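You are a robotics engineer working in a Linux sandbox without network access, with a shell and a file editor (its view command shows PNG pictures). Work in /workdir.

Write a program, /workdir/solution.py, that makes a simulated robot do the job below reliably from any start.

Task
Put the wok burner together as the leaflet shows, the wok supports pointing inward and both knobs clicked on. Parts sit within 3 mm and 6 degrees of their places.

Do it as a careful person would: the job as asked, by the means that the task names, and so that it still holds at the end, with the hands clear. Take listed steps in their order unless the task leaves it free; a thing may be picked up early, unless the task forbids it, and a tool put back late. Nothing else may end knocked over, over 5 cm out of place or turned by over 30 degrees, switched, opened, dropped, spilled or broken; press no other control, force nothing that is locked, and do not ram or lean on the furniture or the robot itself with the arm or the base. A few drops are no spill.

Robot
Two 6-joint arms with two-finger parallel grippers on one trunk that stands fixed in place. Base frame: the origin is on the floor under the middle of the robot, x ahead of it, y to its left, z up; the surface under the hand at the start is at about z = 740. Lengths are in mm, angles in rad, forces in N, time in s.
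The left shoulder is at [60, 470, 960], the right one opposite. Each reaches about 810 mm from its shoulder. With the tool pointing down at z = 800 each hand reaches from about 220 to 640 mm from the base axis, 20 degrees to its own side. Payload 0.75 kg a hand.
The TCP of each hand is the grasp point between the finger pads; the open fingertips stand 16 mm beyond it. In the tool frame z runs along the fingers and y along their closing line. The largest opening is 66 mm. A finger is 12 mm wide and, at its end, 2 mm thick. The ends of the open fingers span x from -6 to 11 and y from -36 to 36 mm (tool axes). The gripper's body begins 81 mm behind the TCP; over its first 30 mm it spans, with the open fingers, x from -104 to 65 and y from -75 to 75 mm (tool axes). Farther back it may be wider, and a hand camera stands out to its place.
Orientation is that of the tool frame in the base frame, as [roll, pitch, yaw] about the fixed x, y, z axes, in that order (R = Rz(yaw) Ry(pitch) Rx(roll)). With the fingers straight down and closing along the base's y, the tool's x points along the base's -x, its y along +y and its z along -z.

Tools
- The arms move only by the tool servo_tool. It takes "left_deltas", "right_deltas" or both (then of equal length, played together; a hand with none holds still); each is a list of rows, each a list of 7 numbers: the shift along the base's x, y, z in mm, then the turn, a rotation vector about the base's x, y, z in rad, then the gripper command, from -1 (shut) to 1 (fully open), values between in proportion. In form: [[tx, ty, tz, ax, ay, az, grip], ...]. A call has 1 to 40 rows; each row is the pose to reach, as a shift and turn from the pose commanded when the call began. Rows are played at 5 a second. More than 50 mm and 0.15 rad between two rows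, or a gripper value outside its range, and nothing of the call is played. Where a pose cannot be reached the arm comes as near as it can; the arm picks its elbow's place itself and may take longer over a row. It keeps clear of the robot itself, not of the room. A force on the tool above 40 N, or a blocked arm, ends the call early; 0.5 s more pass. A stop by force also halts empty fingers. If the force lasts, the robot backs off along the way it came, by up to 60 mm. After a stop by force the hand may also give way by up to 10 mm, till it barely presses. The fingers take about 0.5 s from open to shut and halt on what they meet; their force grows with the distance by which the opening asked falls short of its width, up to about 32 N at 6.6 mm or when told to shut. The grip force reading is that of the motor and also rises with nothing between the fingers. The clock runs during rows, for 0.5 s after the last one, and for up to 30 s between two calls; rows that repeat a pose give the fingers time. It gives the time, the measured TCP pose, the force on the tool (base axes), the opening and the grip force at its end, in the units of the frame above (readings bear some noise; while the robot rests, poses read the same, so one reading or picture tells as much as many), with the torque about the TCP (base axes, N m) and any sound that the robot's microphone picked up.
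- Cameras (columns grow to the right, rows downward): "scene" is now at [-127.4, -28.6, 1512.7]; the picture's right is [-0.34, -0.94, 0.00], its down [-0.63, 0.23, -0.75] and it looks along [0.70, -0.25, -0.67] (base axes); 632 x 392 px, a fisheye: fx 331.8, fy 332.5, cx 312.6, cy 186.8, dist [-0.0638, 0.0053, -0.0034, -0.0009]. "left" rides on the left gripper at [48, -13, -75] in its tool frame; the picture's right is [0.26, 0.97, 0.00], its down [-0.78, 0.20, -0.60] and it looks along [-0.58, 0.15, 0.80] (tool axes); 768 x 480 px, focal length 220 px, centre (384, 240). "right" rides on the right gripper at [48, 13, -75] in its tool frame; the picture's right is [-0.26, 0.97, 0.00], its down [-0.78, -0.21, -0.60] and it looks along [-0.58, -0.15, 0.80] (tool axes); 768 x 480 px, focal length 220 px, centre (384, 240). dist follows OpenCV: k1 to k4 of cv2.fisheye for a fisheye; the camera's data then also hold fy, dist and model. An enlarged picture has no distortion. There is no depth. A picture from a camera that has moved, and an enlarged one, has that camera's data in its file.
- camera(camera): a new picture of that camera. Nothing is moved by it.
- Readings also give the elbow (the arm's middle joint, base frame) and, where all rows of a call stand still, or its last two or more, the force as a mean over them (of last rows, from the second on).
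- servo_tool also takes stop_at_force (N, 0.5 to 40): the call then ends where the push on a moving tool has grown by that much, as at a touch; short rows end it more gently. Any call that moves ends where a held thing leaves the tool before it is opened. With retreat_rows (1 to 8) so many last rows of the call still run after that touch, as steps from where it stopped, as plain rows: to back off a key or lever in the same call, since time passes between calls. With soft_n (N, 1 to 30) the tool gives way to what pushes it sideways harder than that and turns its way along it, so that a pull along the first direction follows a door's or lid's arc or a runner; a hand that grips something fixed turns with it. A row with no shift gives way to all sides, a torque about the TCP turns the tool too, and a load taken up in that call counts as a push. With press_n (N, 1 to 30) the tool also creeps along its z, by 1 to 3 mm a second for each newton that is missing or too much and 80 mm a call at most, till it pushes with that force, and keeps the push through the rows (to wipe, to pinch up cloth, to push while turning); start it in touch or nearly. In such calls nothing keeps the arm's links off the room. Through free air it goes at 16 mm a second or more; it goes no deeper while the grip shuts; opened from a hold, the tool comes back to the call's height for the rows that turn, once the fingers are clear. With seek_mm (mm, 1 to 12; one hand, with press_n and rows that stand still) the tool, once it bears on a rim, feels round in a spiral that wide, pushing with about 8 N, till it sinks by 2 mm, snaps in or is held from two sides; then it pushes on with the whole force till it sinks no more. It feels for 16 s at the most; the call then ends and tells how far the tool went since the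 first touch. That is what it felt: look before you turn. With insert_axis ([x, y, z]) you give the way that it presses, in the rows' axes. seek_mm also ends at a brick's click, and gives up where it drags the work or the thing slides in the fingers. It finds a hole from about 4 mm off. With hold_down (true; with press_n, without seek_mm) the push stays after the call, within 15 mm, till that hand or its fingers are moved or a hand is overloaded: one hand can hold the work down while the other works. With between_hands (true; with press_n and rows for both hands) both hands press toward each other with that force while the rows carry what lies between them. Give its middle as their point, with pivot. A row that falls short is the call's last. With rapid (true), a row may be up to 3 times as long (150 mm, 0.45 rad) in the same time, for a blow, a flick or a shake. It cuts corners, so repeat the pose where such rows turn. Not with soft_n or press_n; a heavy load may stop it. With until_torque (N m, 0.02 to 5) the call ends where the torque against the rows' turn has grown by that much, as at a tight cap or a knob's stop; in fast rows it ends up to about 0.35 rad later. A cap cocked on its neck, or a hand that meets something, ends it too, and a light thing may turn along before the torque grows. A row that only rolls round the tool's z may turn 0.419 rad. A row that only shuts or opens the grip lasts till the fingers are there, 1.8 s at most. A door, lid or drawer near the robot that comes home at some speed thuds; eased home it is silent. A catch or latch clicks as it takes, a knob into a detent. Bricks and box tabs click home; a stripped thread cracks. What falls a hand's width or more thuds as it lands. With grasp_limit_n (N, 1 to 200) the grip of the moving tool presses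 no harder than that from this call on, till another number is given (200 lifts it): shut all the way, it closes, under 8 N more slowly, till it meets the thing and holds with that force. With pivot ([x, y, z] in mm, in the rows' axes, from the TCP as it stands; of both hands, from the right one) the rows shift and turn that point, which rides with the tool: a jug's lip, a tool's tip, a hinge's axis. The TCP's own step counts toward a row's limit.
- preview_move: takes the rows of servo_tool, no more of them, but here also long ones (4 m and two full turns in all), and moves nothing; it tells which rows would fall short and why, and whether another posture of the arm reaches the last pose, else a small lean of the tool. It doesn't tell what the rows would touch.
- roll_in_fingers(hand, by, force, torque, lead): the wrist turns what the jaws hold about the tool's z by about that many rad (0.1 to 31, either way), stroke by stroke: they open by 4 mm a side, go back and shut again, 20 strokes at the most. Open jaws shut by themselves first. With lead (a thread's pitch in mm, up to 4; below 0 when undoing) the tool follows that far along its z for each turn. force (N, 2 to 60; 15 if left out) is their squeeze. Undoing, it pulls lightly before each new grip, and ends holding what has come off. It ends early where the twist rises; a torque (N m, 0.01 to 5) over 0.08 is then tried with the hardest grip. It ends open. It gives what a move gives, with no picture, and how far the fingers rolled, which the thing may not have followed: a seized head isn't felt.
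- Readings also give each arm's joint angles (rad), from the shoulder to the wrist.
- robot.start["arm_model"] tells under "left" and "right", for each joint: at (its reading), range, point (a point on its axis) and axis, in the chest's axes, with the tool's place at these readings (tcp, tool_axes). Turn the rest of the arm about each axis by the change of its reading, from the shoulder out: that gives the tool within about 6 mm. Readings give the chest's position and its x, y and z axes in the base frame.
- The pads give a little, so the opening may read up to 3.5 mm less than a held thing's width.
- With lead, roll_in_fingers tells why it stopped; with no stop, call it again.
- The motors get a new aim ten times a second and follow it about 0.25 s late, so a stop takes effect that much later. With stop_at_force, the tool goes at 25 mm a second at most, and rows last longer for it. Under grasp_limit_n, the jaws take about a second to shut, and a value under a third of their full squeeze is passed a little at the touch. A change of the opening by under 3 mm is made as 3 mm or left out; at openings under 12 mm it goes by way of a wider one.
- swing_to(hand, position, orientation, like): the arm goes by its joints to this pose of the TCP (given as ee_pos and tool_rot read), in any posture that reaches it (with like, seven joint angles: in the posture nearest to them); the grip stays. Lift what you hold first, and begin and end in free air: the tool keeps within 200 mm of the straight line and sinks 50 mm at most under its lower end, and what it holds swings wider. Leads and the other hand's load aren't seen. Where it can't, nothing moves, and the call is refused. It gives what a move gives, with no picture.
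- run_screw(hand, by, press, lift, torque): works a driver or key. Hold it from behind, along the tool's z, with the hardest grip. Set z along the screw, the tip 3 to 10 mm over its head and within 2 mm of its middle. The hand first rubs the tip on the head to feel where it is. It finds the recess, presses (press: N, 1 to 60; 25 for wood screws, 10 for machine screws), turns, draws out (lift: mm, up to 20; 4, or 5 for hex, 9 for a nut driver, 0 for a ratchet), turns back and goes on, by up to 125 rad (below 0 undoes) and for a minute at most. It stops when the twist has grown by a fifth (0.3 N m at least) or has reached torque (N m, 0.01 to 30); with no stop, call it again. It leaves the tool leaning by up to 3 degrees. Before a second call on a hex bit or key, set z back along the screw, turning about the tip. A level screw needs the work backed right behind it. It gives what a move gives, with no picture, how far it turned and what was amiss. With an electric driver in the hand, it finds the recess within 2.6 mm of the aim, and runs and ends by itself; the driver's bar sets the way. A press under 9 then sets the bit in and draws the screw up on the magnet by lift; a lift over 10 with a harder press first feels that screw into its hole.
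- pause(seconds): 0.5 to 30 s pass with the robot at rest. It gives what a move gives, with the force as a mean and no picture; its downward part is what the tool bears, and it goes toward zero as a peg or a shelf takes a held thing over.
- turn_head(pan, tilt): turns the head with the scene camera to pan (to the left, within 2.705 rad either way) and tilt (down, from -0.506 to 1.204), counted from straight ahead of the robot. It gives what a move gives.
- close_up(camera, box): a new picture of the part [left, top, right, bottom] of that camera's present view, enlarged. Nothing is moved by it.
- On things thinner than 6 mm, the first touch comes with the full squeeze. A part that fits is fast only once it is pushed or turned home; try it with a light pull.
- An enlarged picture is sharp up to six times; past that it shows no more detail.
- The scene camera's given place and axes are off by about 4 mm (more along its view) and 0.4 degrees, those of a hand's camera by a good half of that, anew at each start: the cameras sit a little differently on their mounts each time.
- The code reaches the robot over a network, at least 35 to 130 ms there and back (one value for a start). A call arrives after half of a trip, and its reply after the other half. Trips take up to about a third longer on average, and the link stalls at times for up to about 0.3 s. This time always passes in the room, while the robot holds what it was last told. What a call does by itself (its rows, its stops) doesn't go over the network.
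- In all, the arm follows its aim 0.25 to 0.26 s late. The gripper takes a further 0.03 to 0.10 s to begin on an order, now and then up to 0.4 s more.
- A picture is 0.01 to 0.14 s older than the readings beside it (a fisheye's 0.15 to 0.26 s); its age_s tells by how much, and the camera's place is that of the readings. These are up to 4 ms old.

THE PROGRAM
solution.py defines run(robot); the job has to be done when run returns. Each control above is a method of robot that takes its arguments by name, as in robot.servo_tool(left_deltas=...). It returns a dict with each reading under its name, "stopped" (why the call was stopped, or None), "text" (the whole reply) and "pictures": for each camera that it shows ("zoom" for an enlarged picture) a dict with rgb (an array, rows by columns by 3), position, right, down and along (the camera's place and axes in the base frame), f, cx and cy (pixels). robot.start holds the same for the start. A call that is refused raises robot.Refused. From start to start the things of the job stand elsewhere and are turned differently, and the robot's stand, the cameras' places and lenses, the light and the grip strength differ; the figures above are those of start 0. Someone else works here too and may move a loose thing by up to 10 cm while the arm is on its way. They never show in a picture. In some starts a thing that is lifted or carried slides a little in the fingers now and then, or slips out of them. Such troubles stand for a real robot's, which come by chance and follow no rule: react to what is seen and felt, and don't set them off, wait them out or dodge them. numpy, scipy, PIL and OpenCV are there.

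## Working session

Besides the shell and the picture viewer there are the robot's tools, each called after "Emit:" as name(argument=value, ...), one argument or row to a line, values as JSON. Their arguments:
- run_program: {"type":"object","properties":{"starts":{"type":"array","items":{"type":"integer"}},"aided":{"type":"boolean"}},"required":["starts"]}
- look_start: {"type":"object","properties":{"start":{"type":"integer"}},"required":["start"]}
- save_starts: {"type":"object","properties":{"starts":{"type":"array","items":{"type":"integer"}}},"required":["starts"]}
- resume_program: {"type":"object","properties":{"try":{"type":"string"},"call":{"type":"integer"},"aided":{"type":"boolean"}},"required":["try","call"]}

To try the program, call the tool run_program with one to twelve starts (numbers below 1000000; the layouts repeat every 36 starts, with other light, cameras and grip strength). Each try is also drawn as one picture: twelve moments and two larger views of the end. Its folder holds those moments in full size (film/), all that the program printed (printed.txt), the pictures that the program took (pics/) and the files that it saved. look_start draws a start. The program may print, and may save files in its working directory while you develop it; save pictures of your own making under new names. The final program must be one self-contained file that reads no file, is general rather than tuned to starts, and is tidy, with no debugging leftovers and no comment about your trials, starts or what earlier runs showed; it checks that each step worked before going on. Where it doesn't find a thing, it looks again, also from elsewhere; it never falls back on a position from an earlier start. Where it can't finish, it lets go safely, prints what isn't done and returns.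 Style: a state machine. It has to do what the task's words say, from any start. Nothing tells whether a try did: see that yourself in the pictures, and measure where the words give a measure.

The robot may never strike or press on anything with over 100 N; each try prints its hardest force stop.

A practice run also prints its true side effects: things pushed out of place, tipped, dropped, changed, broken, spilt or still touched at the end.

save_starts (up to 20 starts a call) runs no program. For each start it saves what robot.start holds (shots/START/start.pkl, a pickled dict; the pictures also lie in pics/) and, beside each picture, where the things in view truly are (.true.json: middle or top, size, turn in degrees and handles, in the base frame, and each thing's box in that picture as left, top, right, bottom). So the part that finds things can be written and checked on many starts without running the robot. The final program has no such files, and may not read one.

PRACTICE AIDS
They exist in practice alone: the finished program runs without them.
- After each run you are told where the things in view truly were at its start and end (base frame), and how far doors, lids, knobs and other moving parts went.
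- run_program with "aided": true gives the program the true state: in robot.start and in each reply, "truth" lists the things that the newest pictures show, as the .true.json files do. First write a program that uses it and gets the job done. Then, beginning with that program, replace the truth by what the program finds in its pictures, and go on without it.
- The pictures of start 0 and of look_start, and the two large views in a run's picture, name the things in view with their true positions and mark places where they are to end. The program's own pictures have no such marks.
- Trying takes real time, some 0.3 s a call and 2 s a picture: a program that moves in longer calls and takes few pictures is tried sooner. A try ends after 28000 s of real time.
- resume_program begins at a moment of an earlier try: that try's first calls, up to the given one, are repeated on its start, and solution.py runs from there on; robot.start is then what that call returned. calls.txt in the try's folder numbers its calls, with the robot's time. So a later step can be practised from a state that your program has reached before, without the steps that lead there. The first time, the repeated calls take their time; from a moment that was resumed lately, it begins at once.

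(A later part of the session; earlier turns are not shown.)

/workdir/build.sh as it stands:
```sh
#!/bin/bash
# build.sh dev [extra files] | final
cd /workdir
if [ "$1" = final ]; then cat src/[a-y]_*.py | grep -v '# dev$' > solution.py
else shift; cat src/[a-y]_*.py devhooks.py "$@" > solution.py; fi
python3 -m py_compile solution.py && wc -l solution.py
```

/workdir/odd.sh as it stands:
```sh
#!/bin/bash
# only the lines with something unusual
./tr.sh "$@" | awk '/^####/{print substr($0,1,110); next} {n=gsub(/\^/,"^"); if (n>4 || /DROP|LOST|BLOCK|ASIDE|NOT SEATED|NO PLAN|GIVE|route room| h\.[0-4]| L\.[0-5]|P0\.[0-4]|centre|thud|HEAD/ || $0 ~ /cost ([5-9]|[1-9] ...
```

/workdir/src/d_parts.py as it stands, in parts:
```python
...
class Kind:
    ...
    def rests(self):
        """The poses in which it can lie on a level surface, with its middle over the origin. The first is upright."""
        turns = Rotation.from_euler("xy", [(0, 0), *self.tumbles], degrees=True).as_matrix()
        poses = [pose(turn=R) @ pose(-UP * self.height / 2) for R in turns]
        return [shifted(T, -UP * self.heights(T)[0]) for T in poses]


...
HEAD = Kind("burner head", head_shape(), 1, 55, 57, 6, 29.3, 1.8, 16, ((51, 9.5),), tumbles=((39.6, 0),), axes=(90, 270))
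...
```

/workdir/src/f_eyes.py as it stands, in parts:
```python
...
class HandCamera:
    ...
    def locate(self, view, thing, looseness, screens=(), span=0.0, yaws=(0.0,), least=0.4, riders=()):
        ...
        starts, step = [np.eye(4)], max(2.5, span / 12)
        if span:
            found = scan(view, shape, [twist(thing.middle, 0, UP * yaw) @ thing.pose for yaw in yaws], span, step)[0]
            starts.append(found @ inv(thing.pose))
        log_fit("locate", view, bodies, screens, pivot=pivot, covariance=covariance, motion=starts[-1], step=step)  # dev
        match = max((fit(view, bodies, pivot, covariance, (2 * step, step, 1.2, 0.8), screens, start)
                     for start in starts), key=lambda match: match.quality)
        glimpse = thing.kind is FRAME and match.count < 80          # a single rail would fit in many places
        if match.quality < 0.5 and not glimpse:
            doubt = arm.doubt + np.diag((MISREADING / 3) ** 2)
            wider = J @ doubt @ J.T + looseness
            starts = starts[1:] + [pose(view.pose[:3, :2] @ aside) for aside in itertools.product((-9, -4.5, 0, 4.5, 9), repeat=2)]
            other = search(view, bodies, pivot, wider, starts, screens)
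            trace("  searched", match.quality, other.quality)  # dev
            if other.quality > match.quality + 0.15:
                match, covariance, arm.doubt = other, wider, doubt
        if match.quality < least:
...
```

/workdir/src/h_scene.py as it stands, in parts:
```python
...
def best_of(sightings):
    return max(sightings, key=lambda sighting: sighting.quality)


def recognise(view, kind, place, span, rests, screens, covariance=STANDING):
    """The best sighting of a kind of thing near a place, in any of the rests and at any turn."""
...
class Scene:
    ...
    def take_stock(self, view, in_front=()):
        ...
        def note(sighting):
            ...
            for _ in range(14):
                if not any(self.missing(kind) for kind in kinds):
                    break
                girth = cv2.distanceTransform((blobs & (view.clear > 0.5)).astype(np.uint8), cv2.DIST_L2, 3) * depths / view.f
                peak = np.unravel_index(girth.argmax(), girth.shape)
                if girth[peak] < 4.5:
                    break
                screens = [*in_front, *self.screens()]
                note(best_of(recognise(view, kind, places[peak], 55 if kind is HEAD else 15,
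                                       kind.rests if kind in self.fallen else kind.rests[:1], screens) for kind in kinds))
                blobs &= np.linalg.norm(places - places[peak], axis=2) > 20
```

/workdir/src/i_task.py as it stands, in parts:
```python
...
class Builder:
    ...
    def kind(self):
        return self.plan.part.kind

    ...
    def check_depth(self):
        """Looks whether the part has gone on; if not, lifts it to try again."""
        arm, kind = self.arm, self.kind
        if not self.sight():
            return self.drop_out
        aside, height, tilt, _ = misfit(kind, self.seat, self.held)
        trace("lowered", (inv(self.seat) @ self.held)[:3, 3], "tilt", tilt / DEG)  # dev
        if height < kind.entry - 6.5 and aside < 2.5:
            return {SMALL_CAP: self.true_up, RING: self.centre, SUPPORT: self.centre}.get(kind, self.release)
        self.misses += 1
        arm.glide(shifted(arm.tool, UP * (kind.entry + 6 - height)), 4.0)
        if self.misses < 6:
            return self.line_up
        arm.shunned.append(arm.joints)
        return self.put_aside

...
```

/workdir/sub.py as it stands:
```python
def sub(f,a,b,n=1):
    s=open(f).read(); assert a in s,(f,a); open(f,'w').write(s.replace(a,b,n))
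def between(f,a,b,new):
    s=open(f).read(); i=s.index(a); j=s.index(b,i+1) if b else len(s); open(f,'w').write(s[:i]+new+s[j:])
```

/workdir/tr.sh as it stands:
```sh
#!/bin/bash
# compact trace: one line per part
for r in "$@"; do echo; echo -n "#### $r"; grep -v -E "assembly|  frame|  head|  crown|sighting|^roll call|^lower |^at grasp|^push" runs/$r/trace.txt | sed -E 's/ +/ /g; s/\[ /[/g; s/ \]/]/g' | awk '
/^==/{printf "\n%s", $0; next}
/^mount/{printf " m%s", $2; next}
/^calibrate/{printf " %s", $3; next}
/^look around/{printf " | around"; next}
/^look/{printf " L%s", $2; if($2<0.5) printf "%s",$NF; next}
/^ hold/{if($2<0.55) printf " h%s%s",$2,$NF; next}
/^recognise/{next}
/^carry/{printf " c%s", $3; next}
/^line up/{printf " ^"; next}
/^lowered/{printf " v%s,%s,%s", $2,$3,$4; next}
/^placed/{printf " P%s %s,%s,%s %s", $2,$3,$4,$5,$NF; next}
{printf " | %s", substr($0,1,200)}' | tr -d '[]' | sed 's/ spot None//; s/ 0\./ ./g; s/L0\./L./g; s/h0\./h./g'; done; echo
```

```bash
cd /workdir && cat > ed.py <<'E'
from sub import *
sub('src/f_eyes.py','if match.quality < 0.5 and not glimpse:','if match.quality < (0.5 if span else 0.35) and not glimpse:')
sub('src/i_task.py','if height < kind.entry - 6.5 and aside < 2.5:','if height < kind.entry - 6.5 and aside < 4.5:')
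E
python3 ed.py && ./build.sh dev; grep -n -B3 -A12 "NO PLAN" runs/033_start80/trace.txt | cut -c1-150; awk '/^== small cap right \[ 674/{p=1} p{print; n++} n>30{exit}' runs/033_start80/trace.txt | cut -c1-150
```

```text
2239 solution.py
328-  assembly 0.88 [-2.8 -1.7 -0.3  3.6 26.  30.8] [14.7  7.  -0.1]
329-placed 0.76 [0.1 0.5 0.3] [ 0.3 -0.   0. ] #83
330-roll call [53.5 46.2 66.2 87.9 74.7 69.6 59.  79.9 95.2]
331:NO PLAN small cap
332-  sighting wind ring 0.28 [ 744.7 -179.8  770. ] [0. 0. 1.] True
333-  sighting wok support 0.97 [ 639.6 -342.2  757. ] [0. 0. 1.] True
334-  sighting wok support 0.98 [ 352.6 -314.3  757. ] [0. 0. 1.] True
335-  sighting small cap 0.94 [ 728.  -500.1  752.5] [0. 0. 1.] True #84
336-  sighting wind ring 0.60 [584.7 343.8 770. ] [0. 0. 1.] True
337-  sighting wok support 0.99 [687.9 490.5 757. ] [0. 0. 1.] True
338-  sighting wok support 0.97 [388.7 444.4 757. ] [0. 0. 1.] True
339-  sighting black knob 0.96 [435.7 376.8 751. ] [0. 0. 1.] True
340-  sighting red knob 0.98 [349.2 373.7 751. ] [0. 0. 1.] True #85 #86
341-== small cap right [ 728.  -500.1] seat 3 spot None lean 40.00 cost 5.60
342-recognise 0.92 0.92 [0. 0. 1.] 0.00
343-look 0.93 [-3.8 -1.4  0. ] [ 4.9  4.3 42.7] [-0.9 -1.6  2.1  3.6 25.3 31. ] [15.8  6.8  0.1] #87
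== small cap right [ 674.5 -463.7] seat 0 spot None lean 30.00 cost 1.34
recognise 0.93 0.93 [0. 0. 1.] 0.00
look 0.94 [ 12.3 -11.5  -0. ] [-16.5  14.8  43.3] [-1.  -1.7  5.9  5.9 24.8 28.9] [13.3  9.3  1.3] #37
  searched 0.01 0.16
look 0.00 [0. 0. 0.] [ 1.2  0.2 21.4] [-1.  -1.7  5.9  5.9 24.8 28.9] [13.3  9.3  1.3] #38
LOST
  sighting wind ring 0.28 [ 744.4 -179.7  770. ] [0. 0. 1.] True
  sighting wok support 0.97 [ 639.7 -342.2  757. ] [0. 0. 1.] True
  sighting wok support 0.98 [ 352.6 -314.3  757. ] [0. 0. 1.] True
  sighting small cap 0.92 [ 363.4 -209.5  752.5] [0. 0. 1.] True
  sighting small cap 0.93 [ 728.3 -500.1  752.3] [-1.   0.   0.1] True
  sighting small cap 0.92 [ 390.1 -438.5  752.5] [0. 0. 1.] True
  sighting small cap 0.89 [ 413.1 -237.4  752.5] [0. 0. 1.] True
  sighting small cap 0.85 [ 350.4 -138.9  752.5] [0. 0. 1.] True #39
  sighting wind ring 0.59 [584.7 343.8 770. ] [0. 0. 1.] True
  sighting wok support 0.99 [687.8 490.5 757. ] [0. 0. 1.] True
  sighting wok support 0.97 [388.7 444.4 757. ] [0. 0. 1.] True
  sighting black knob 0.95 [435.7 376.8 751. ] [0. 0. 1.] True
  sighting red knob 0.98 [349.2 373.7 751. ] [0. 0. 1.] True #40
  sighting small cap 0.84 [290.5   4.7 752.5] [0. 0. 1.] True #41
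== small cap left [290.5   4.7] seat 0 spot None lean 25.00 cost 1.55
recognise 0.93 0.93 [0. 0. 1.] 0.00
look 0.93 [-1. -0.  0.] [-0.1  0.7 44.2] [ 12.3  -0.6 -10.6  -9.1 -23.2   8.9] [-2.   4.5 -3.1] #42
look 0.83 [-0. -0.  0.] [ 0.1  0.6 22.3] [ 13.1  -0.1 -10.7  -9.7 -23.    9.4] [-1.9  4.5 -3.3] #43
at grasp [ 1.  -0.2 -0.1]
  hold 0.68 gap 23.10 [0.3 1.  0.4] [2.2 0.3 0. ] #44
carry cost 1.79
  frame 0.82
  head [ 0.5 -0.5 28.3] [-0.3  0.3 29.7]
  assembly 0.83 [ 12.6  -0.5 -11.4 -14.9 -21.9  10.6] [-0.5  4.9 -3.4] #45
  frame 0.82
```

```bash
cd /workdir && cat > ed.py <<'E'
from sub import *
sub('src/h_scene.py','''                note(best_of(recognise(view, kind, places[peak], 55 if kind is HEAD else 15,
                                       kind.rests if kind in self.fallen else kind.rests[:1], screens) for kind in kinds))
''','''                sightings = [recognise(view, kind, places[peak], 55 if kind is HEAD else 15, [rest], screens)
                             for kind in kinds for rest in kind.rests[:None if kind in self.fallen else 1]]
                note(max(sightings, key=lambda sighting: sighting.quality + 0.05 * sighting.thing.stands))
''')
E
python3 ed.py && ./build.sh dev
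```

```text
2240 solution.py
```

Emit:
run_program(
  starts=[90,82,108,109,110,111,112,113,114,115],
)

```text
start 90: the program ran to its end; ended at 815 s after 599 calls; force stops 0; side effects: none; picture: runs/034_start90/film.png
truly, at the start (base frame, mm): enamel drip pan middle [501.0, -368.0, 749.0], turned -87.0 degrees; burner head middle [302.0, 129.0, 767.0], turned -159.0 degrees; small flame cap middle [280.0, -298.0, 752.0], turned -50.0 degrees; small flame cap middle [262.0, -447.0, 752.0], turned -175.0 degrees; small flame cap middle [276.0, -539.0, 752.0], turned 157.0 degrees; small flame cap middle [230.0, -507.0, 752.0], turned -180.0 degrees; small flame cap middle [577.0, -104.0, 752.0], turned 45.0 degrees; small flame cap middle [334.0, -492.0, 752.0], turned -18.0 degrees; large flame cap middle [422.0, -594.0, 752.0], turned 71.0 degrees; wind ring middle [504.0, 65.0, 770.0], turned -89.0 degrees; wok support middle [254.0, -625.0, 757.0], turned 63.0 degrees; wok support middle [632.0, -496.0, 757.0], turned -156.0 degrees; wok support middle [606.0, 218.0, 757.0], turned 84.0 degrees; wok support middle [440.0, 322.0, 757.0], turned 41.0 degrees; red valve knob middle [319.0, 232.0, 751.0], turned 74.0 degrees; black valve knob middle [260.0, 283.0, 751.0], turned -65.0 degrees
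truly, at the end (base frame, mm): enamel drip pan middle [407.0, -145.0, 773.0], turned -46.0 degrees; burner head middle [406.0, -145.0, 794.0], turned 150.0 degrees; small flame cap middle [446.0, -167.0, 818.0], turned -86.0 degrees; small flame cap middle [406.0, -191.0, 818.0], turned -120.0 degrees; small flame cap middle [445.0, -122.0, 818.0], turned -117.0 degrees; small flame cap middle [366.0, -168.0, 819.0], turned -129.0 degrees; small flame cap middle [366.0, -122.0, 819.0], turned 132.0 degrees; small flame cap middle [405.0, -99.0, 818.0], turned 63.0 degrees; large flame cap middle [406.0, -145.0, 818.0], turned 132.0 degrees; wind ring middle [406.0, -144.0, 794.0], turned -128.0 degrees; wok support middle [333.0, -217.0, 827.0], turned -135.0 degrees; wok support middle [479.0, -72.0, 827.0], turned 45.0 degrees; wok support middle [334.0, -73.0, 827.0], turned 134.0 degrees; wok support middle [478.0, -218.0, 827.0], turned -45.0 degrees; red valve knob middle [282.0, -111.0, 782.0], turned 144.0 degrees; black valve knob middle [282.0, -179.0, 782.0], turned -155.0 degrees

start 82: the program ran to its end; ended at 820 s after 588 calls; force stops 0; side effects: none; picture: runs/034_start82/film.png
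truly, at the start (base frame, mm): enamel drip pan middle [529.0, -313.0, 749.0], turned -88.0 degrees; burner head middle [355.0, 107.0, 767.0], turned -90.0 degrees; small flame cap middle [352.0, -262.0, 752.0], turned 95.0 degrees; small flame cap middle [386.0, -313.0, 752.0], turned -81.0 degrees; small flame cap middle [557.0, -495.0, 752.0], turned -24.0 degrees; small flame cap middle [342.0, -441.0, 752.0], turned 99.0 degrees; small flame cap middle [263.0, -297.0, 752.0], turned -62.0 degrees; large flame cap middle [714.0, -442.0, 752.0], turned -151.0 degrees; wind ring middle [541.0, 119.0, 770.0], turned -91.0 degrees; wok support middle [442.0, -490.0, 757.0], turned -56.0 degrees; wok support middle [544.0, -557.0, 757.0], turned -7.0 degrees; wok support middle [545.0, 401.0, 757.0], turned 23.0 degrees; wok support middle [487.0, 291.0, 757.0], turned -7.0 degrees; red valve knob middle [386.0, 329.0, 751.0], turned -113.0 degrees; black valve knob middle [265.0, 15.0, 751.0], turned -92.0 degrees; burner frame middle [440.0, -95.0, 785.0], turned -90.0 degrees
truly, at the end (base frame, mm): enamel drip pan middle [457.0, -95.0, 773.0], turned -86.0 degrees; burner head middle [456.0, -96.0, 794.0], turned -90.0 degrees; small flame cap middle [456.0, -50.0, 818.0], turned 35.0 degrees; small flame cap middle [496.0, -72.0, 818.0], turned -123.0 degrees; small flame cap middle [417.0, -73.0, 819.0], turned -24.0 degrees; small flame cap middle [417.0, -119.0, 819.0], turned 145.0 degrees; small flame cap middle [457.0, -142.0, 818.0], turned -46.0 degrees; small flame cap middle [496.0, -118.0, 818.0], turned -121.0 degrees; large flame cap middle [457.0, -96.0, 818.0], turned -90.0 degrees; wind ring middle [456.0, -95.0, 794.0], turned -75.0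 degrees; wok support middle [529.0, -22.0, 827.0], turned 45.0 degrees; wok support middle [529.0, -168.0, 827.0], turned -44.0 degrees; wok support middle [384.0, -22.0, 827.0], turned 135.0 degrees; wok support middle [384.0, -168.0, 827.0], turned -135.0 degrees; red valve knob middle [332.0, -61.0, 782.0], turned -43.0 degrees; black valve knob middle [332.0, -129.0, 782.0], turned 17.0 degrees
truly, parts that move: lid side flap turns from 101 (shut) to 0 (open) degrees: -0 at the start, -0 to -0 on the way, -0 at the end

start 108: the program ran to its end; ended at 819 s after 581 calls; force stops 0; side effects: none; picture: runs/034_start108/film.png
truly, at the start (base frame, mm): enamel drip pan middle [580.0, -329.0, 749.0], turned -90.0 degrees; burner head middle [332.0, 133.0, 767.0], turned 15.0 degrees; small flame cap middle [426.0, -544.0, 752.0], turned -106.0 degrees; small flame cap middle [303.0, -438.0, 752.0], turned 82.0 degrees; small flame cap middle [429.0, -325.0, 752.0], turned 56.0 degrees; small flame cap middle [345.0, -287.0, 752.0], turned 47.0 degrees; small flame cap middle [285.0, 10.0, 752.0], turned 23.0 degrees; small flame cap middle [582.0, -549.0, 752.0], turned -107.0 degrees; large flame cap middle [302.0, -364.0, 752.0], turned -17.0 degrees; wind ring middle [512.0, 157.0, 770.0], turned 174.0 degrees; wok support middle [482.0, -468.0, 757.0], turned 119.0 degrees; wok support middle [713.0, -384.0, 757.0], turned -79.0 degrees; wok support middle [700.0, 264.0, 757.0], turned -141.0 degrees; wok support middle [393.0, 356.0, 757.0], turned 103.0 degrees; red valve knob middle [358.0, 268.0, 751.0], turned -78.0 degrees; black valve knob middle [302.0, 342.0, 751.0], turned -91.0 degrees
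truly, at the end (base frame, mm): enamel drip pan middle [456.0, -94.0, 773.0], turned -66.0 degrees; burner head middle [456.0, -95.0, 794.0], turned -30.0 degrees; small flame cap middle [456.0, -49.0, 818.0], turned 28.0 degrees; small flame cap middle [416.0, -118.0, 819.0], turned 117.0 degrees; small flame cap middle [496.0, -72.0, 818.0], turned 146.0 degrees; small flame cap middle [456.0, -141.0, 818.0], turned 71.0 degrees; small flame cap middle [496.0, -118.0, 818.0], turned -26.0 degrees; small flame cap middle [416.0, -73.0, 819.0], turned -82.0 degrees; large flame cap middle [456.0, -95.0, 818.0], turned -72.0 degrees; wind ring middle [457.0, -96.0, 794.0], turned 96.0 degrees; wok support middle [529.0, -22.0, 827.0], turned 45.0 degrees; wok support middle [529.0, -168.0, 827.0], turned -45.0 degrees; wok support middle [384.0, -168.0, 827.0], turned -135.0 degrees; wok support middle [383.0, -22.0, 827.0], turned 135.0 degrees; red valve knob middle [332.0, -61.0, 782.0], turned -153.0 degrees; black valve knob middle [332.0, -129.0, 782.0], turned -30.0 degrees

start 109: the program ran to its end; ended at 810 s after 580 calls; force stops 0; side effects: none; picture: runs/034_start109/film.png
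truly, at the start (base frame, mm): enamel drip pan middle [569.0, -539.0, 749.0], turned 122.0 degrees; burner head middle [270.0, 51.0, 767.0], turned -80.0 degrees; small flame cap middle [233.0, -201.0, 752.0], turned -164.0 degrees; small flame cap middle [477.0, -319.0, 752.0], turned -128.0 degrees; small flame cap middle [394.0, -366.0, 752.0], turned 9.0 degrees; small flame cap middle [323.0, -452.0, 752.0], turned -103.0 degrees; small flame cap middle [227.0, -292.0, 752.0], turned 174.0 degrees; small flame cap middle [260.0, -457.0, 752.0], turned -176.0 degrees; large flame cap middle [311.0, -558.0, 752.0], turned -63.0 degrees; wind ring middle [478.0, 110.0, 770.0], turned 89.0 degrees; wok support middle [254.0, -529.0, 757.0], turned 88.0 degrees; wok support middle [302.0, -624.0, 757.0], turned -169.0 degrees; wok support middle [371.0, 261.0, 757.0], turned 9.0 degrees; wok support middle [599.0, 274.0, 757.0], turned 86.0 degrees; red valve knob middle [455.0, 314.0, 751.0], turned -139.0 degrees; black valve knob middle [224.0, -105.0, 751.0], turned -171.0 degrees
truly, at the end (base frame, mm): enamel drip pan middle [406.0, -144.0, 773.0], turned 161.0 degrees; burner head middle [406.0, -145.0, 794.0], turned -150.0 degrees; small flame cap middle [407.0, -99.0, 818.0], turned 106.0 degrees; small flame cap middle [367.0, -122.0, 818.0], turned -137.0 degrees; small flame cap middle [446.0, -168.0, 818.0], turned 103.0 degrees; small flame cap middle [406.0, -191.0, 818.0], turned -35.0 degrees; small flame cap middle [446.0, -122.0, 818.0], turned 68.0 degrees; small flame cap middle [366.0, -168.0, 818.0], turned -168.0 degrees; large flame cap middle [406.0, -145.0, 818.0], turned -4.0 degrees; wind ring middle [406.0, -145.0, 794.0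], turned 49.0 degrees; wok support middle [333.0, -218.0, 827.0], turned -135.0 degrees; wok support middle [479.0, -72.0, 827.0], turned 45.0 degrees; wok support middle [479.0, -217.0, 827.0], turned -45.0 degrees; wok support middle [333.0, -72.0, 827.0], turned 135.0 degrees; red valve knob middle [282.0, -111.0, 782.0], turned -124.0 degrees; black valve knob middle [282.0, -179.0, 782.0], turned 12.0 degrees

start 110: the program ran to its end; ended at 865 s after 593 calls; force stops 0; side effects: none; picture: runs/034_start110/film.png
truly, at the start (base frame, mm): enamel drip pan middle [479.0, -377.0, 749.0], turned -108.0 degrees; burner head middle [263.0, 99.0, 767.0], turned -85.0 degrees; small flame cap middle [579.0, -102.0, 752.0], turned 74.0 degrees; small flame cap middle [314.0, -305.0, 752.0], turned 140.0 degrees; small flame cap middle [237.0, -543.0, 752.0], turned 177.0 degrees; small flame cap middle [298.0, -510.0, 752.0], turned 93.0 degrees; small flame cap middle [619.0, -454.0, 752.0], turned -169.0 degrees; large flame cap middle [288.0, -443.0, 752.0], turned 179.0 degrees; wind ring middle [441.0, 76.0, 770.0], turned -83.0 degrees; wok support middle [420.0, -548.0, 757.0], turned -108.0 degrees; wok support middle [345.0, -537.0, 757.0], turned -94.0 degrees; wok support middle [552.0, 251.0, 757.0], turned 12.0 degrees; wok support middle [351.0, 333.0, 757.0], turned 163.0 degrees; red valve knob middle [354.0, 265.0, 751.0], turned -7.0 degrees; black valve knob middle [259.0, 194.0, 751.0], turned -77.0 degrees; burner frame middle [390.0, -145.0, 785.0], turned -90.0 degrees
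truly, at the end (base frame, mm): enamel drip pan middle [406.0, -146.0, 773.0], turned -57.0 degrees; burner head middle [406.0, -145.0, 794.0], turned -149.0 degrees; small flame cap middle [366.0, -168.0, 818.0], turned 29.0 degrees; small flame cap middle [446.0, -168.0, 818.0], turned -147.0 degrees; small flame cap middle [406.0, -99.0, 818.0], turned -159.0 degrees; small flame cap middle [446.0, -122.0, 818.0], turned -122.0 degrees; small flame cap middle [407.0, -191.0, 818.0], turned 142.0 degrees; small flame cap middle [366.0, -123.0, 818.0], turned -179.0 degrees; large flame cap middle [406.0, -145.0, 818.0], turned -139.0 degrees; wind ring middle [407.0, -144.0, 794.0], turned -167.0 degrees; wok support middle [334.0, -72.0, 827.0], turned 135.0 degrees; wok support middle [479.0, -72.0, 827.0], turned 45.0 degrees; wok support middle [334.0, -218.0, 827.0], turned -135.0 degrees; wok support middle [479.0, -218.0, 827.0], turned -45.0 degrees; red valve knob middle [282.0, -111.0, 782.0], turned -92.0 degrees; black valve knob middle [282.0, -179.0, 782.0], turned -12.0 degrees

start 111: the program ran to its end; ended at 730 s after 525 calls; force stops 0; side effects: none; picture: runs/034_start111/film.png
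truly, at the start (base frame, mm): enamel drip pan middle [619.0, -253.0, 749.0], turned -83.0 degrees; burner head middle [412.0, 225.0, 767.0], turned -101.0 degrees; small flame cap middle [465.0, -354.0, 752.0], turned -138.0 degrees; small flame cap middle [488.0, -523.0, 752.0], turned 156.0 degrees; small flame cap middle [436.0, -254.0, 752.0], turned -112.0 degrees; small flame cap middle [365.0, -191.0, 752.0], turned -2.0 degrees; small flame cap middle [392.0, -374.0, 752.0], turned 18.0 degrees; small flame cap middle [317.0, -49.0, 752.0], turned -55.0 degrees; large flame cap middle [416.0, -488.0, 752.0], turned 150.0 degrees; wind ring middle [593.0, 213.0, 770.0], turned -102.0 degrees; wok support middle [551.0, -435.0, 757.0], turned -94.0 degrees; wok support middle [665.0, -409.0, 757.0], turned 20.0 degrees; wok support middle [395.0, 380.0, 757.0], turned -133.0 degrees; wok support middle [488.0, 381.0, 757.0], turned 107.0 degrees; red valve knob middle [388.0, 102.0, 751.0], turned -8.0 degrees; black valve knob middle [647.0, 406.0, 751.0], turned -121.0 degrees
truly, at the end (base frame, mm): enamel drip pan middle [507.0, -46.0, 773.0], turned -63.0 degrees; burner head middle [506.0, -45.0, 794.0], turned -150.0 degrees; small flame cap middle [466.0, -22.0, 818.0], turned -26.0 degrees; small flame cap middle [506.0, 1.0, 818.0], turned -63.0 degrees; small flame cap middle [546.0, -21.0, 818.0], turned -22.0 degrees; small flame cap middle [507.0, -90.0, 818.0], turned -43.0 degrees; small flame cap middle [466.0, -68.0, 818.0], turned -41.0 degrees; small flame cap middle [546.0, -68.0, 818.0], turned 1.0 degrees; large flame cap middle [506.0, -45.0, 818.0], turned -91.0 degrees; wind ring middle [505.0, -46.0, 794.0], turned -167.0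 degrees; wok support middle [433.0, -118.0, 827.0], turned -135.0 degrees; wok support middle [578.0, -117.0, 827.0], turned -45.0 degrees; wok support middle [579.0, 28.0, 827.0], turned 45.0 degrees; wok support middle [433.0, 27.0, 827.0], turned 135.0 degrees; red valve knob middle [382.0, -11.0, 782.0], turned 47.0 degrees; black valve knob middle [382.0, -79.0, 782.0], turned -137.0 degrees

start 112: the program ran to its end; ended at 839 s after 609 calls; force stops 0; side effects: none; picture: runs/034_start112/film.png
truly, at the start (base frame, mm): enamel drip pan middle [576.0, -464.0, 749.0], turned 2.0 degrees; burner head middle [264.0, 171.0, 767.0], turned 126.0 degrees; small flame cap middle [384.0, -299.0, 752.0], turned 114.0 degrees; small flame cap middle [293.0, -449.0, 752.0], turned -141.0 degrees; small flame cap middle [304.0, -217.0, 752.0], turned 56.0 degrees; small flame cap middle [229.0, 29.0, 752.0], turned 155.0 degrees; small flame cap middle [392.0, -218.0, 752.0], turned -38.0 degrees; small flame cap middle [495.0, -259.0, 752.0], turned 5.0 degrees; large flame cap middle [268.0, -366.0, 752.0], turned -13.0 degrees; wind ring middle [449.0, 198.0, 770.0], turned -92.0 degrees; wok support middle [412.0, -515.0, 757.0], turned 7.0 degrees; wok support middle [388.0, -421.0, 757.0], turned -59.0 degrees; wok support middle [589.0, 354.0, 757.0], turned -72.0 degrees; wok support middle [392.0, 413.0, 757.0], turned -50.0 degrees; red valve knob middle [260.0, 318.0, 751.0], turned 30.0 degrees; black valve knob middle [624.0, 216.0, 751.0], turned -1.0 degrees
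truly, at the end (base frame, mm): enamel drip pan middle [406.0, -44.0, 773.0], turned 47.0 degrees; burner head middle [406.0, -46.0, 794.0], turned -150.0 degrees; small flame cap middle [406.0, 0.0, 818.0], turned 115.0 degrees; small flame cap middle [406.0, -91.0, 818.0], turned -81.0 degrees; small flame cap middle [366.0, -23.0, 818.0], turned 72.0 degrees; small flame cap middle [366.0, -69.0, 818.0], turned 25.0 degrees; small flame cap middle [446.0, -23.0, 818.0], turned -94.0 degrees; small flame cap middle [445.0, -69.0, 818.0], turned 84.0 degrees; large flame cap middle [406.0, -46.0, 818.0], turned 105.0 degrees; wind ring middle [406.0, -45.0, 794.0], turned -140.0 degrees; wok support middle [479.0, -118.0, 827.0], turned -45.0 degrees; wok support middle [479.0, 28.0, 827.0], turned 45.0 degrees; wok support middle [333.0, -117.0, 827.0], turned -134.0 degrees; wok support middle [333.0, 28.0, 827.0], turned 135.0 degrees; red valve knob middle [282.0, -11.0, 782.0], turned 66.0 degrees; black valve knob middle [282.0, -79.0, 782.0], turned -25.0 degrees

start 113: the program ran to its end; ended at 774 s after 560 calls; force stops 0; side effects: none; picture: runs/034_start113/film.png
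truly, at the start (base frame, mm): enamel drip pan middle [479.0, -324.0, 749.0], turned -86.0 degrees; burner head middle [279.0, 147.0, 767.0], turned 88.0 degrees; small flame cap middle [240.0, -362.0, 752.0], turned 67.0 degrees; small flame cap middle [310.0, -479.0, 752.0], turned -134.0 degrees; small flame cap middle [282.0, -277.0, 752.0], turned -28.0 degrees; small flame cap middle [325.0, 49.0, 752.0], turned 47.0 degrees; small flame cap middle [512.0, -550.0, 752.0], turned -145.0 degrees; large flame cap middle [387.0, -501.0, 752.0], turned -157.0 degrees; wind ring middle [496.0, 127.0, 770.0], turned -99.0 degrees; wok support middle [345.0, -398.0, 757.0], turned -79.0 degrees; wok support middle [586.0, -485.0, 757.0], turned -79.0 degrees; wok support middle [668.0, 196.0, 757.0], turned 178.0 degrees; wok support middle [478.0, 289.0, 757.0], turned 2.0 degrees; red valve knob middle [513.0, 363.0, 751.0], turned 25.0 degrees; black valve knob middle [358.0, 251.0, 751.0], turned -174.0 degrees; burner frame middle [390.0, -95.0, 785.0], turned -90.0 degrees
truly, at the end (base frame, mm): enamel drip pan middle [406.0, -95.0, 773.0], turned -77.0 degrees; burner head middle [406.0, -95.0, 794.0], turned 30.0 degrees; small flame cap middle [367.0, -118.0, 818.0], turned -22.0 degrees; small flame cap middle [446.0, -118.0, 818.0], turned -13.0 degrees; small flame cap middle [446.0, -72.0, 818.0], turned 77.0 degrees; small flame cap middle [406.0, -49.0, 818.0], turned 97.0 degrees; small flame cap middle [366.0, -72.0, 818.0], turned -129.0 degrees; small flame cap middle [406.0, -141.0, 818.0], turned 109.0 degrees; large flame cap middle [407.0, -95.0, 818.0], turned -106.0 degrees; wind ring middle [405.0, -94.0, 794.0], turned -159.0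 degrees; wok support middle [479.0, -168.0, 827.0], turned -45.0 degrees; wok support middle [479.0, -22.0, 827.0], turned 45.0 degrees; wok support middle [333.0, -23.0, 827.0], turned 135.0 degrees; wok support middle [334.0, -168.0, 827.0], turned -135.0 degrees; red valve knob middle [282.0, -61.0, 782.0], turned 37.0 degrees; black valve knob middle [282.0, -129.0, 782.0], turned 75.0 degrees

start 114: the program ran to its end; ended at 743 s after 520 calls; force stops 0; side effects: none; picture: runs/034_start114/film.png
truly, at the start (base frame, mm): enamel drip pan middle [537.0, -312.0, 749.0], turned -169.0 degrees; burner head middle [322.0, 97.0, 767.0], turned -83.0 degrees; small flame cap middle [379.0, -319.0, 752.0], turned 99.0 degrees; small flame cap middle [509.0, -467.0, 752.0], turned -130.0 degrees; small flame cap middle [502.0, -567.0, 752.0], turned 12.0 degrees; small flame cap middle [305.0, -428.0, 752.0], turned 110.0 degrees; small flame cap middle [621.0, -143.0, 752.0], turned 2.0 degrees; small flame cap middle [336.0, -251.0, 752.0], turned -132.0 degrees; large flame cap middle [368.0, -381.0, 752.0], turned 14.0 degrees; wind ring middle [556.0, 118.0, 770.0], turned -91.0 degrees; wok support middle [717.0, -549.0, 757.0], turned 105.0 degrees; wok support middle [600.0, -502.0, 757.0], turned 10.0 degrees; wok support middle [651.0, 309.0, 757.0], turned 173.0 degrees; wok support middle [282.0, 294.0, 757.0], turned 58.0 degrees; red valve knob middle [430.0, 131.0, 751.0], turned -64.0 degrees; black valve knob middle [387.0, 297.0, 751.0], turned 170.0 degrees
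truly, at the end (base frame, mm): enamel drip pan middle [456.0, -94.0, 773.0], turned -153.0 degrees; burner head middle [456.0, -95.0, 794.0], turned -150.0 degrees; small flame cap middle [496.0, -118.0, 818.0], turned 127.0 degrees; small flame cap middle [495.0, -72.0, 818.0], turned -121.0 degrees; small flame cap middle [456.0, -49.0, 818.0], turned 121.0 degrees; small flame cap middle [456.0, -141.0, 818.0], turned 160.0 degrees; small flame cap middle [417.0, -118.0, 818.0], turned 116.0 degrees; small flame cap middle [416.0, -72.0, 818.0], turned -173.0 degrees; large flame cap middle [456.0, -95.0, 818.0], turned 44.0 degrees; wind ring middle [456.0, -95.0, 794.0], turned -152.0 degrees; wok support middle [384.0, -168.0, 827.0], turned -135.0 degrees; wok support middle [529.0, -22.0, 827.0], turned 45.0 degrees; wok support middle [383.0, -23.0, 827.0], turned 135.0 degrees; wok support middle [529.0, -167.0, 827.0], turned -45.0 degrees; red valve knob middle [332.0, -61.0, 782.0], turned -55.0 degrees; black valve knob middle [332.0, -129.0, 782.0], turned 50.0 degrees

start 115: the program ran to its end; ended at 839 s after 604 calls; force stops 0; side effects: none; picture: runs/034_start115/film.png
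truly, at the start (base frame, mm): enamel drip pan middle [513.0, -298.0, 749.0], turned -93.0 degrees; burner head middle [331.0, 190.0, 767.0], turned -95.0 degrees; small flame cap middle [394.0, -539.0, 752.0], turned 45.0 degrees; small flame cap middle [290.0, -301.0, 752.0], turned 27.0 degrees; small flame cap middle [404.0, -476.0, 752.0], turned -40.0 degrees; small flame cap middle [384.0, -305.0, 752.0], turned -171.0 degrees; small flame cap middle [268.0, -185.0, 752.0], turned 123.0 degrees; small flame cap middle [286.0, -376.0, 752.0], turned 180.0 degrees; large flame cap middle [760.0, -344.0, 752.0], turned -114.0 degrees; wind ring middle [532.0, 151.0, 770.0], turned 91.0 degrees; wok support middle [490.0, -557.0, 757.0], turned 147.0 degrees; wok support middle [655.0, -564.0, 757.0], turned 106.0 degrees; wok support middle [698.0, 220.0, 757.0], turned -165.0 degrees; wok support middle [503.0, 363.0, 757.0], turned -128.0 degrees; red valve knob middle [316.0, 321.0, 751.0], turned 28.0 degrees; black valve knob middle [374.0, 401.0, 751.0], turned 139.0 degrees
truly, at the end (base frame, mm): enamel drip pan middle [456.0, -95.0, 773.0], turned -62.0 degrees; burner head middle [455.0, -95.0, 794.0], turned -149.0 degrees; small flame cap middle [415.0, -73.0, 818.0], turned 117.0 degrees; small flame cap middle [456.0, -141.0, 818.0], turned 48.0 degrees; small flame cap middle [454.0, -50.0, 818.0], turned 89.0 degrees; small flame cap middle [494.0, -72.0, 818.0], turned 131.0 degrees; small flame cap middle [495.0, -118.0, 818.0], turned 105.0 degrees; small flame cap middle [415.0, -119.0, 818.0], turned -145.0 degrees; large flame cap middle [455.0, -95.0, 818.0], turned -173.0 degrees; wind ring middle [454.0, -96.0, 794.0], turned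 69.0 degrees; wok support middle [528.0, -168.0, 827.0], turned -45.0 degrees; wok support middle [383.0, -168.0, 827.0], turned -135.0 degrees; wok support middle [529.0, -23.0, 827.0], turned 45.0 degrees; wok support middle [384.0, -22.0, 827.0], turned 135.0 degrees; red valve knob middle [332.0, -61.0, 782.0], turned 154.0 degrees; black valve knob middle [332.0, -129.0, 782.0], turned -163.0 degrees
```

```bash
cd /workdir && ls runs | tail -15 && wc -l src/*.py solution.py && cat build.sh && W=520 ./odd.sh $(ls runs | grep ^034)
```

```text
033_start87
033_start88
033_start89
033_start90
033_start91
034_start108
034_start109
034_start110
034_start111
034_start112
034_start113
034_start114
034_start115
034_start82
034_start90
    84 src/a_geom.py
   122 src/b_shape.py
   254 src/c_vision.py
   175 src/d_parts.py
   291 src/e_arm.py
   138 src/f_eyes.py
   279 src/g_plan.py
   177 src/h_scene.py
   684 src/i_task.py
  2240 solution.py
  4444 total
#!/bin/bash
# build.sh dev [extra files] | final
cd /workdir
if [ "$1" = final ]; then cat src/[a-y]_*.py | grep -v '# dev$' > solution.py
else shift; cat src/[a-y]_*.py devhooks.py "$@" > solution.py; fi
python3 -m py_compile solution.py && wc -l solution.py
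#### 034_start108 | frame .89 454.9 -98.6 -0.03 | leaflet .50 263.8 18.5 -3.56 #1 m0.99 .86 .90 m0.99 .85 .83
== small cap right 425.5 -548. seat 2 lean 10.00 cost .83 L.85 L.78 c0.01 ^ ^ ^ ^ ^ ^ v-0.1,0.2,0.4 P0.75 -0.3,0.4,0. #74
== small cap right 302.1 -440.9 seat 4 lean 5.00 cost .99 L.74 L.75 c0.50 h.46#87 ^ h.45#88 ^ v-0.2,0.4,0.5 P0.69 .5,0.4,0.3 #90
== wok support right 716.9 -411.5 seat 3 lean 45.00 cost 4.81 L.96 L.98 c0.59 ^ ^ v-0.5,1.1,-0.8 P0.91 -0.4,1.1,-1.3 #125 | NOT SEATED L.88 L.94 | centre .1 .6 -1.2 -0.28 P0.91 .1,0.6,-1.5 #129
== wok support left 677.5 243.3 seat None spot 335. 61.5 lean 30.00 cost 5.37 L.99 L1.00 | set down .6 .4 -0.7
== black knob left 299.7 336.4 seat 0 lean 30.00 cost 2.22 L.00#150 | LOST #151
#### 034_start109 | frame .91 410.7 -146.3 -0.22 | leaflet .68 227.5 102.3 -4.44 #1 m0.99 .85 .89 m0.99 .91 .8
== drip pan right 574.1 -541.6 seat 0 lean 21.56 cost .20 L.00#10 | LOST | around+
== wind ring left 484. 107.7 seat None spot 283.4 54.1 lean 10.00 cost 2.00 L.56 L.57 | set down .2 .9 -2.8
== wok support left 607.6 296.2 seat 1 lean 15.00 cost 1.21 L1.00 L1.00 c0.11 ^ ^ ^ ^ ^ v-0.,0.,-0.4 P0.92 .1,0.4,-0.3 #135
#### 034_start110 | frame .87 402.9 -144.8 -0.10 | leaflet .69 238.7 -54.6 .54 #1 m0.98 .77 .84 m0.99 .90 .88
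== small cap right 292.5 -507.7 seat 1 lean 10.00 cost .56 L.73 L.74 | !! stopped in row 4 (right hand): the held thing left the tool | BLOCKED grip stopped in row 4 (right hand): the held thing left the tool | DROP OUT gap .00 | LOST
== small cap right 290. -513.5 seat None spot 425.3 -439.7 lean 55.00 cost 10.71 L.89 L.59 | set down -1.4 1.6 -1.6
== small cap right 212.3 -282.6 seat 2 lean 15.00 cost 1.83 L.00#84 | LOST
#### 034_start111 | frame .89 504.7 -39.1 -0.27 | leaflet .70 254.5 29.4 -1.33 #1 m0.99 .87 .93 m0.99 .92 .88
== wind ring left 596.7 219.9 seat 0 lean 20.00 cost 1.87 L.77 L.77 c0.54 ^ ^ ^ v2.,1.4,0.7 | centre 1.5 1.4 1.2 -0.00 | centre .2 -0.9 1. .00 P0.83 .5,-1.5,0.6 #100
== wok support left 381.5 370.7 seat 0 lean 55.00 cost 7.55 L.98 L.95 c1.19 ^ ^ v-0.4,-0.9,-0.9 P0.93 -0.2,-1.2,-1. #132
#### 034_start112 | frame .91 399.1 -46.1 -0.19 | leaflet .49 178.8 -74.1 4.07 #1 m0.99 .88 .91 m0.99 .88 .81
== small cap right 488.3 -260.6 seat 4 lean 10.00 cost .21 L.87 L.80 c0.18 ^ ^ ^ ^ ^ ^ v-0.2,-0.5,0.4 P0.76 -0.3,-0.5,0.3 #44
== wind ring left 443.4 196.9 seat 0 lean 10.00 cost .05 L.00#85 | LOST
== wok support left 592. 328.8 seat 2 lean 45.00 cost 4.35 L.97 L.98 c0.50 ^ ^ ^ ^ ^ v0.2,-0.1,1.6 P0.98 .3,0.1,-1.1 #124
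== red knob left 255.4 317.6 seat 0 lean 5.00 cost 1.18 L.78 L.76 c0.53 ^ ^ v1.6,0.,12.2 ^ ^ v-0.,0.,8.9 ^ ^ ^ v0.1,0.1,9. ^ ^ v-0.,0.,8.6 ^ ^ v-0.1,0.,8.7 ^ v3.,0.1,12.7 | PUT ASIDE 2.08 291.7 134.2 743.2 . .1 1. | set down -0.8 .1 1.8
#### 034_start113 | frame .88 405.1 -98.5 .14 | leaflet .78 233.7 -19.7 1.46 #1 m0.99 .74 .85 m0.99 .87 .82
== small cap right 309.3 -482. seat 0 lean 5.00 cost .57 L.80 L.78 c0.21 h.44#65 ^ h.39#66 ^ v0.,-0.2,0.4 | true up 1.42 1.57 1.70 | true up 1.70 1.17 1.00 P0.71 -0.2,0.3,-0.1 #70
== wind ring left 493.3 122.7 seat 0 lean 20.00 cost .66 L.80 L.79 c0.05 ^ ^ ^ v1.5,0.8,1. | centre 1.4 .9 .9 .00 | centre -1.1 . .2 -0.00 P0.83 -1.2,-0.4,0.1 #98
== wok support left 499.1 285.4 seat None spot 264.9 1.2 lean .00 cost 5.12 L.97 L.98 | set down -0.9 -3.4 2.2
== red knob left 509. 357.4 seat 0 lean 10.00 cost .37 L.00#140 | LOST #141
#### 034_start114 | frame .92 443.8 -96.5 -0.55 | leaflet .45 225.2 -71. 1.78 #1 m0.99 .85 .91 m0.99 .87 .82
== small cap right 365.2 -319.3 seat 0 lean 10.00 cost .65 L.00#49 | LOST
== wind ring left 545.9 116. seat 0 lean 25.00 cost 2.83 L.76 L.80 c0.34 ^ ^ v1.5,-0.2,1.1 | centre .7 -0.3 .8 .00 P0.84 .4,-0.3,0.2 #93
#### 034_start115 | frame .57 468.5 -98.9 -0.01 | leaflet .59 230.2 15.9 -5.51 #1 m0.99 .82 .83 m1.00 .94 .86
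== large cap right 786.3 -353.1 seat 0 lean 50.00 cost 7.67 L.89 L.90 c0.66 ^ ^ v0.6,0.7,0.1 P0.86 .3,0.6,-0.1 #36
== wind ring right 320.5 101.1 seat 0 lean 10.00 cost .13 L.88 L.87 c0.00 ^ ^ v-1.5,0.3,1.3 | centre -1.3 .4 .1 .00 | centre 1.3 .1 .4 .00 | centre -0.3 -1. . -0.00 P0.96 -1.,-1.3,0. #99
== wok support left 695.8 217.9 seat None spot 368.5 101.1 lean 30.00 cost 6.84 L.97 L.99 | set down -0.4 .1 -0.9
== wok support right 368.5 101.1 seat 0 lean 35.00 cost 2.05 L.98 L.99 c0.06 ^ ^ v1.5,2.2,-0.5 | centre .3 1.4 .1 -0.18 P0.91 -1.2,1.2,-1.5 #137
== black knob left 383.8 405.8 seat 0 lean 30.00 cost 2.15 L.86 L.86 c0.05 ^ ^ v-2.7,-1.9,14.4 ^ ^ v-0.5,-1.6,12.1 ^ ^ v1.2,1.9,0.4 P0.66 .4,0.8,0.1 #162 | !! heard: snap | twists 378.8 -189. 83.4 -135.7 558.1 -188.6 79.8 -45.7 379.3 -9.1 80.7 135. 556.9 -8.9 36.7 43.4 #163
#### 034_start82 | frame .85 443.5 -94.5 .12 | leaflet .53 242. 16.3 -3.45 #1 m1.00 .75 .93 m0.99 .89 .86
== drip pan right 511.8 -309.5 seat 0 lean 21.56 cost .17 L.88 L.93 c0.06 | !! stopped in row 8 (right hand): the held thing left the tool | BLOCKED carry stopped in row 8 (right hand): the held thing left the tool | DROP OUT gap .00 | LOST
== small cap right 339.1 -260.6 seat 1 lean 10.00 cost .82 L.85 L.80 c0.50 ^ ^ ^ ^ ^ v0.2,-0.4,1.1 P0.75 .3,0.,0. #79
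== small cap right 328.8 -437.6 seat 3 lean 5.00 cost .31 L.74 L.75 c0.00 h.49#84 ^ h.48#85 ^ v-0.5,0.4,0.3 P0.67 .3,-0.4,0.2 #87
== wind ring left 527.2 119.3 seat 0 lean 25.00 cost 3.14 L.82 L.89 c0.86 ^ ^ ^ ^ ^ v-0.5,-1.1,0.7 | centre .3 -0.8 .7 -0.00 P0.92 .4,-0.1,0.5 #109
#### 034_start90 | frame .91 403.5 -143. .06 | leaflet .77 251.5 -68.6 -1.30 #1 m0.99 .81 .77 m0.99 .85 .85
== wind ring right 335.3 57. seat 0 lean 10.00 cost .01 L.51 L.70 c0.00 ^ ^ v-0.3,0.8,0.7 P0.93 -0.5,0.7,0.9 #97
== black knob right 303.4 37. seat 0 lean 5.00 cost .25 L.72 L.71 c0.20 ^ ^ v-1.,0.4,12.1 ^ ^ ^ ^ v-0.5,0.,2.3 P0.55 -0.5,0.1,1. #158 | !! heard: snap | twists 313.8 -232.6 95.3 -135.2 493.3 -52.9 94.2 44.9 313.5 -53.6 94.6 134.5 493.4 -233.1 95.2 -45.1 #159
```

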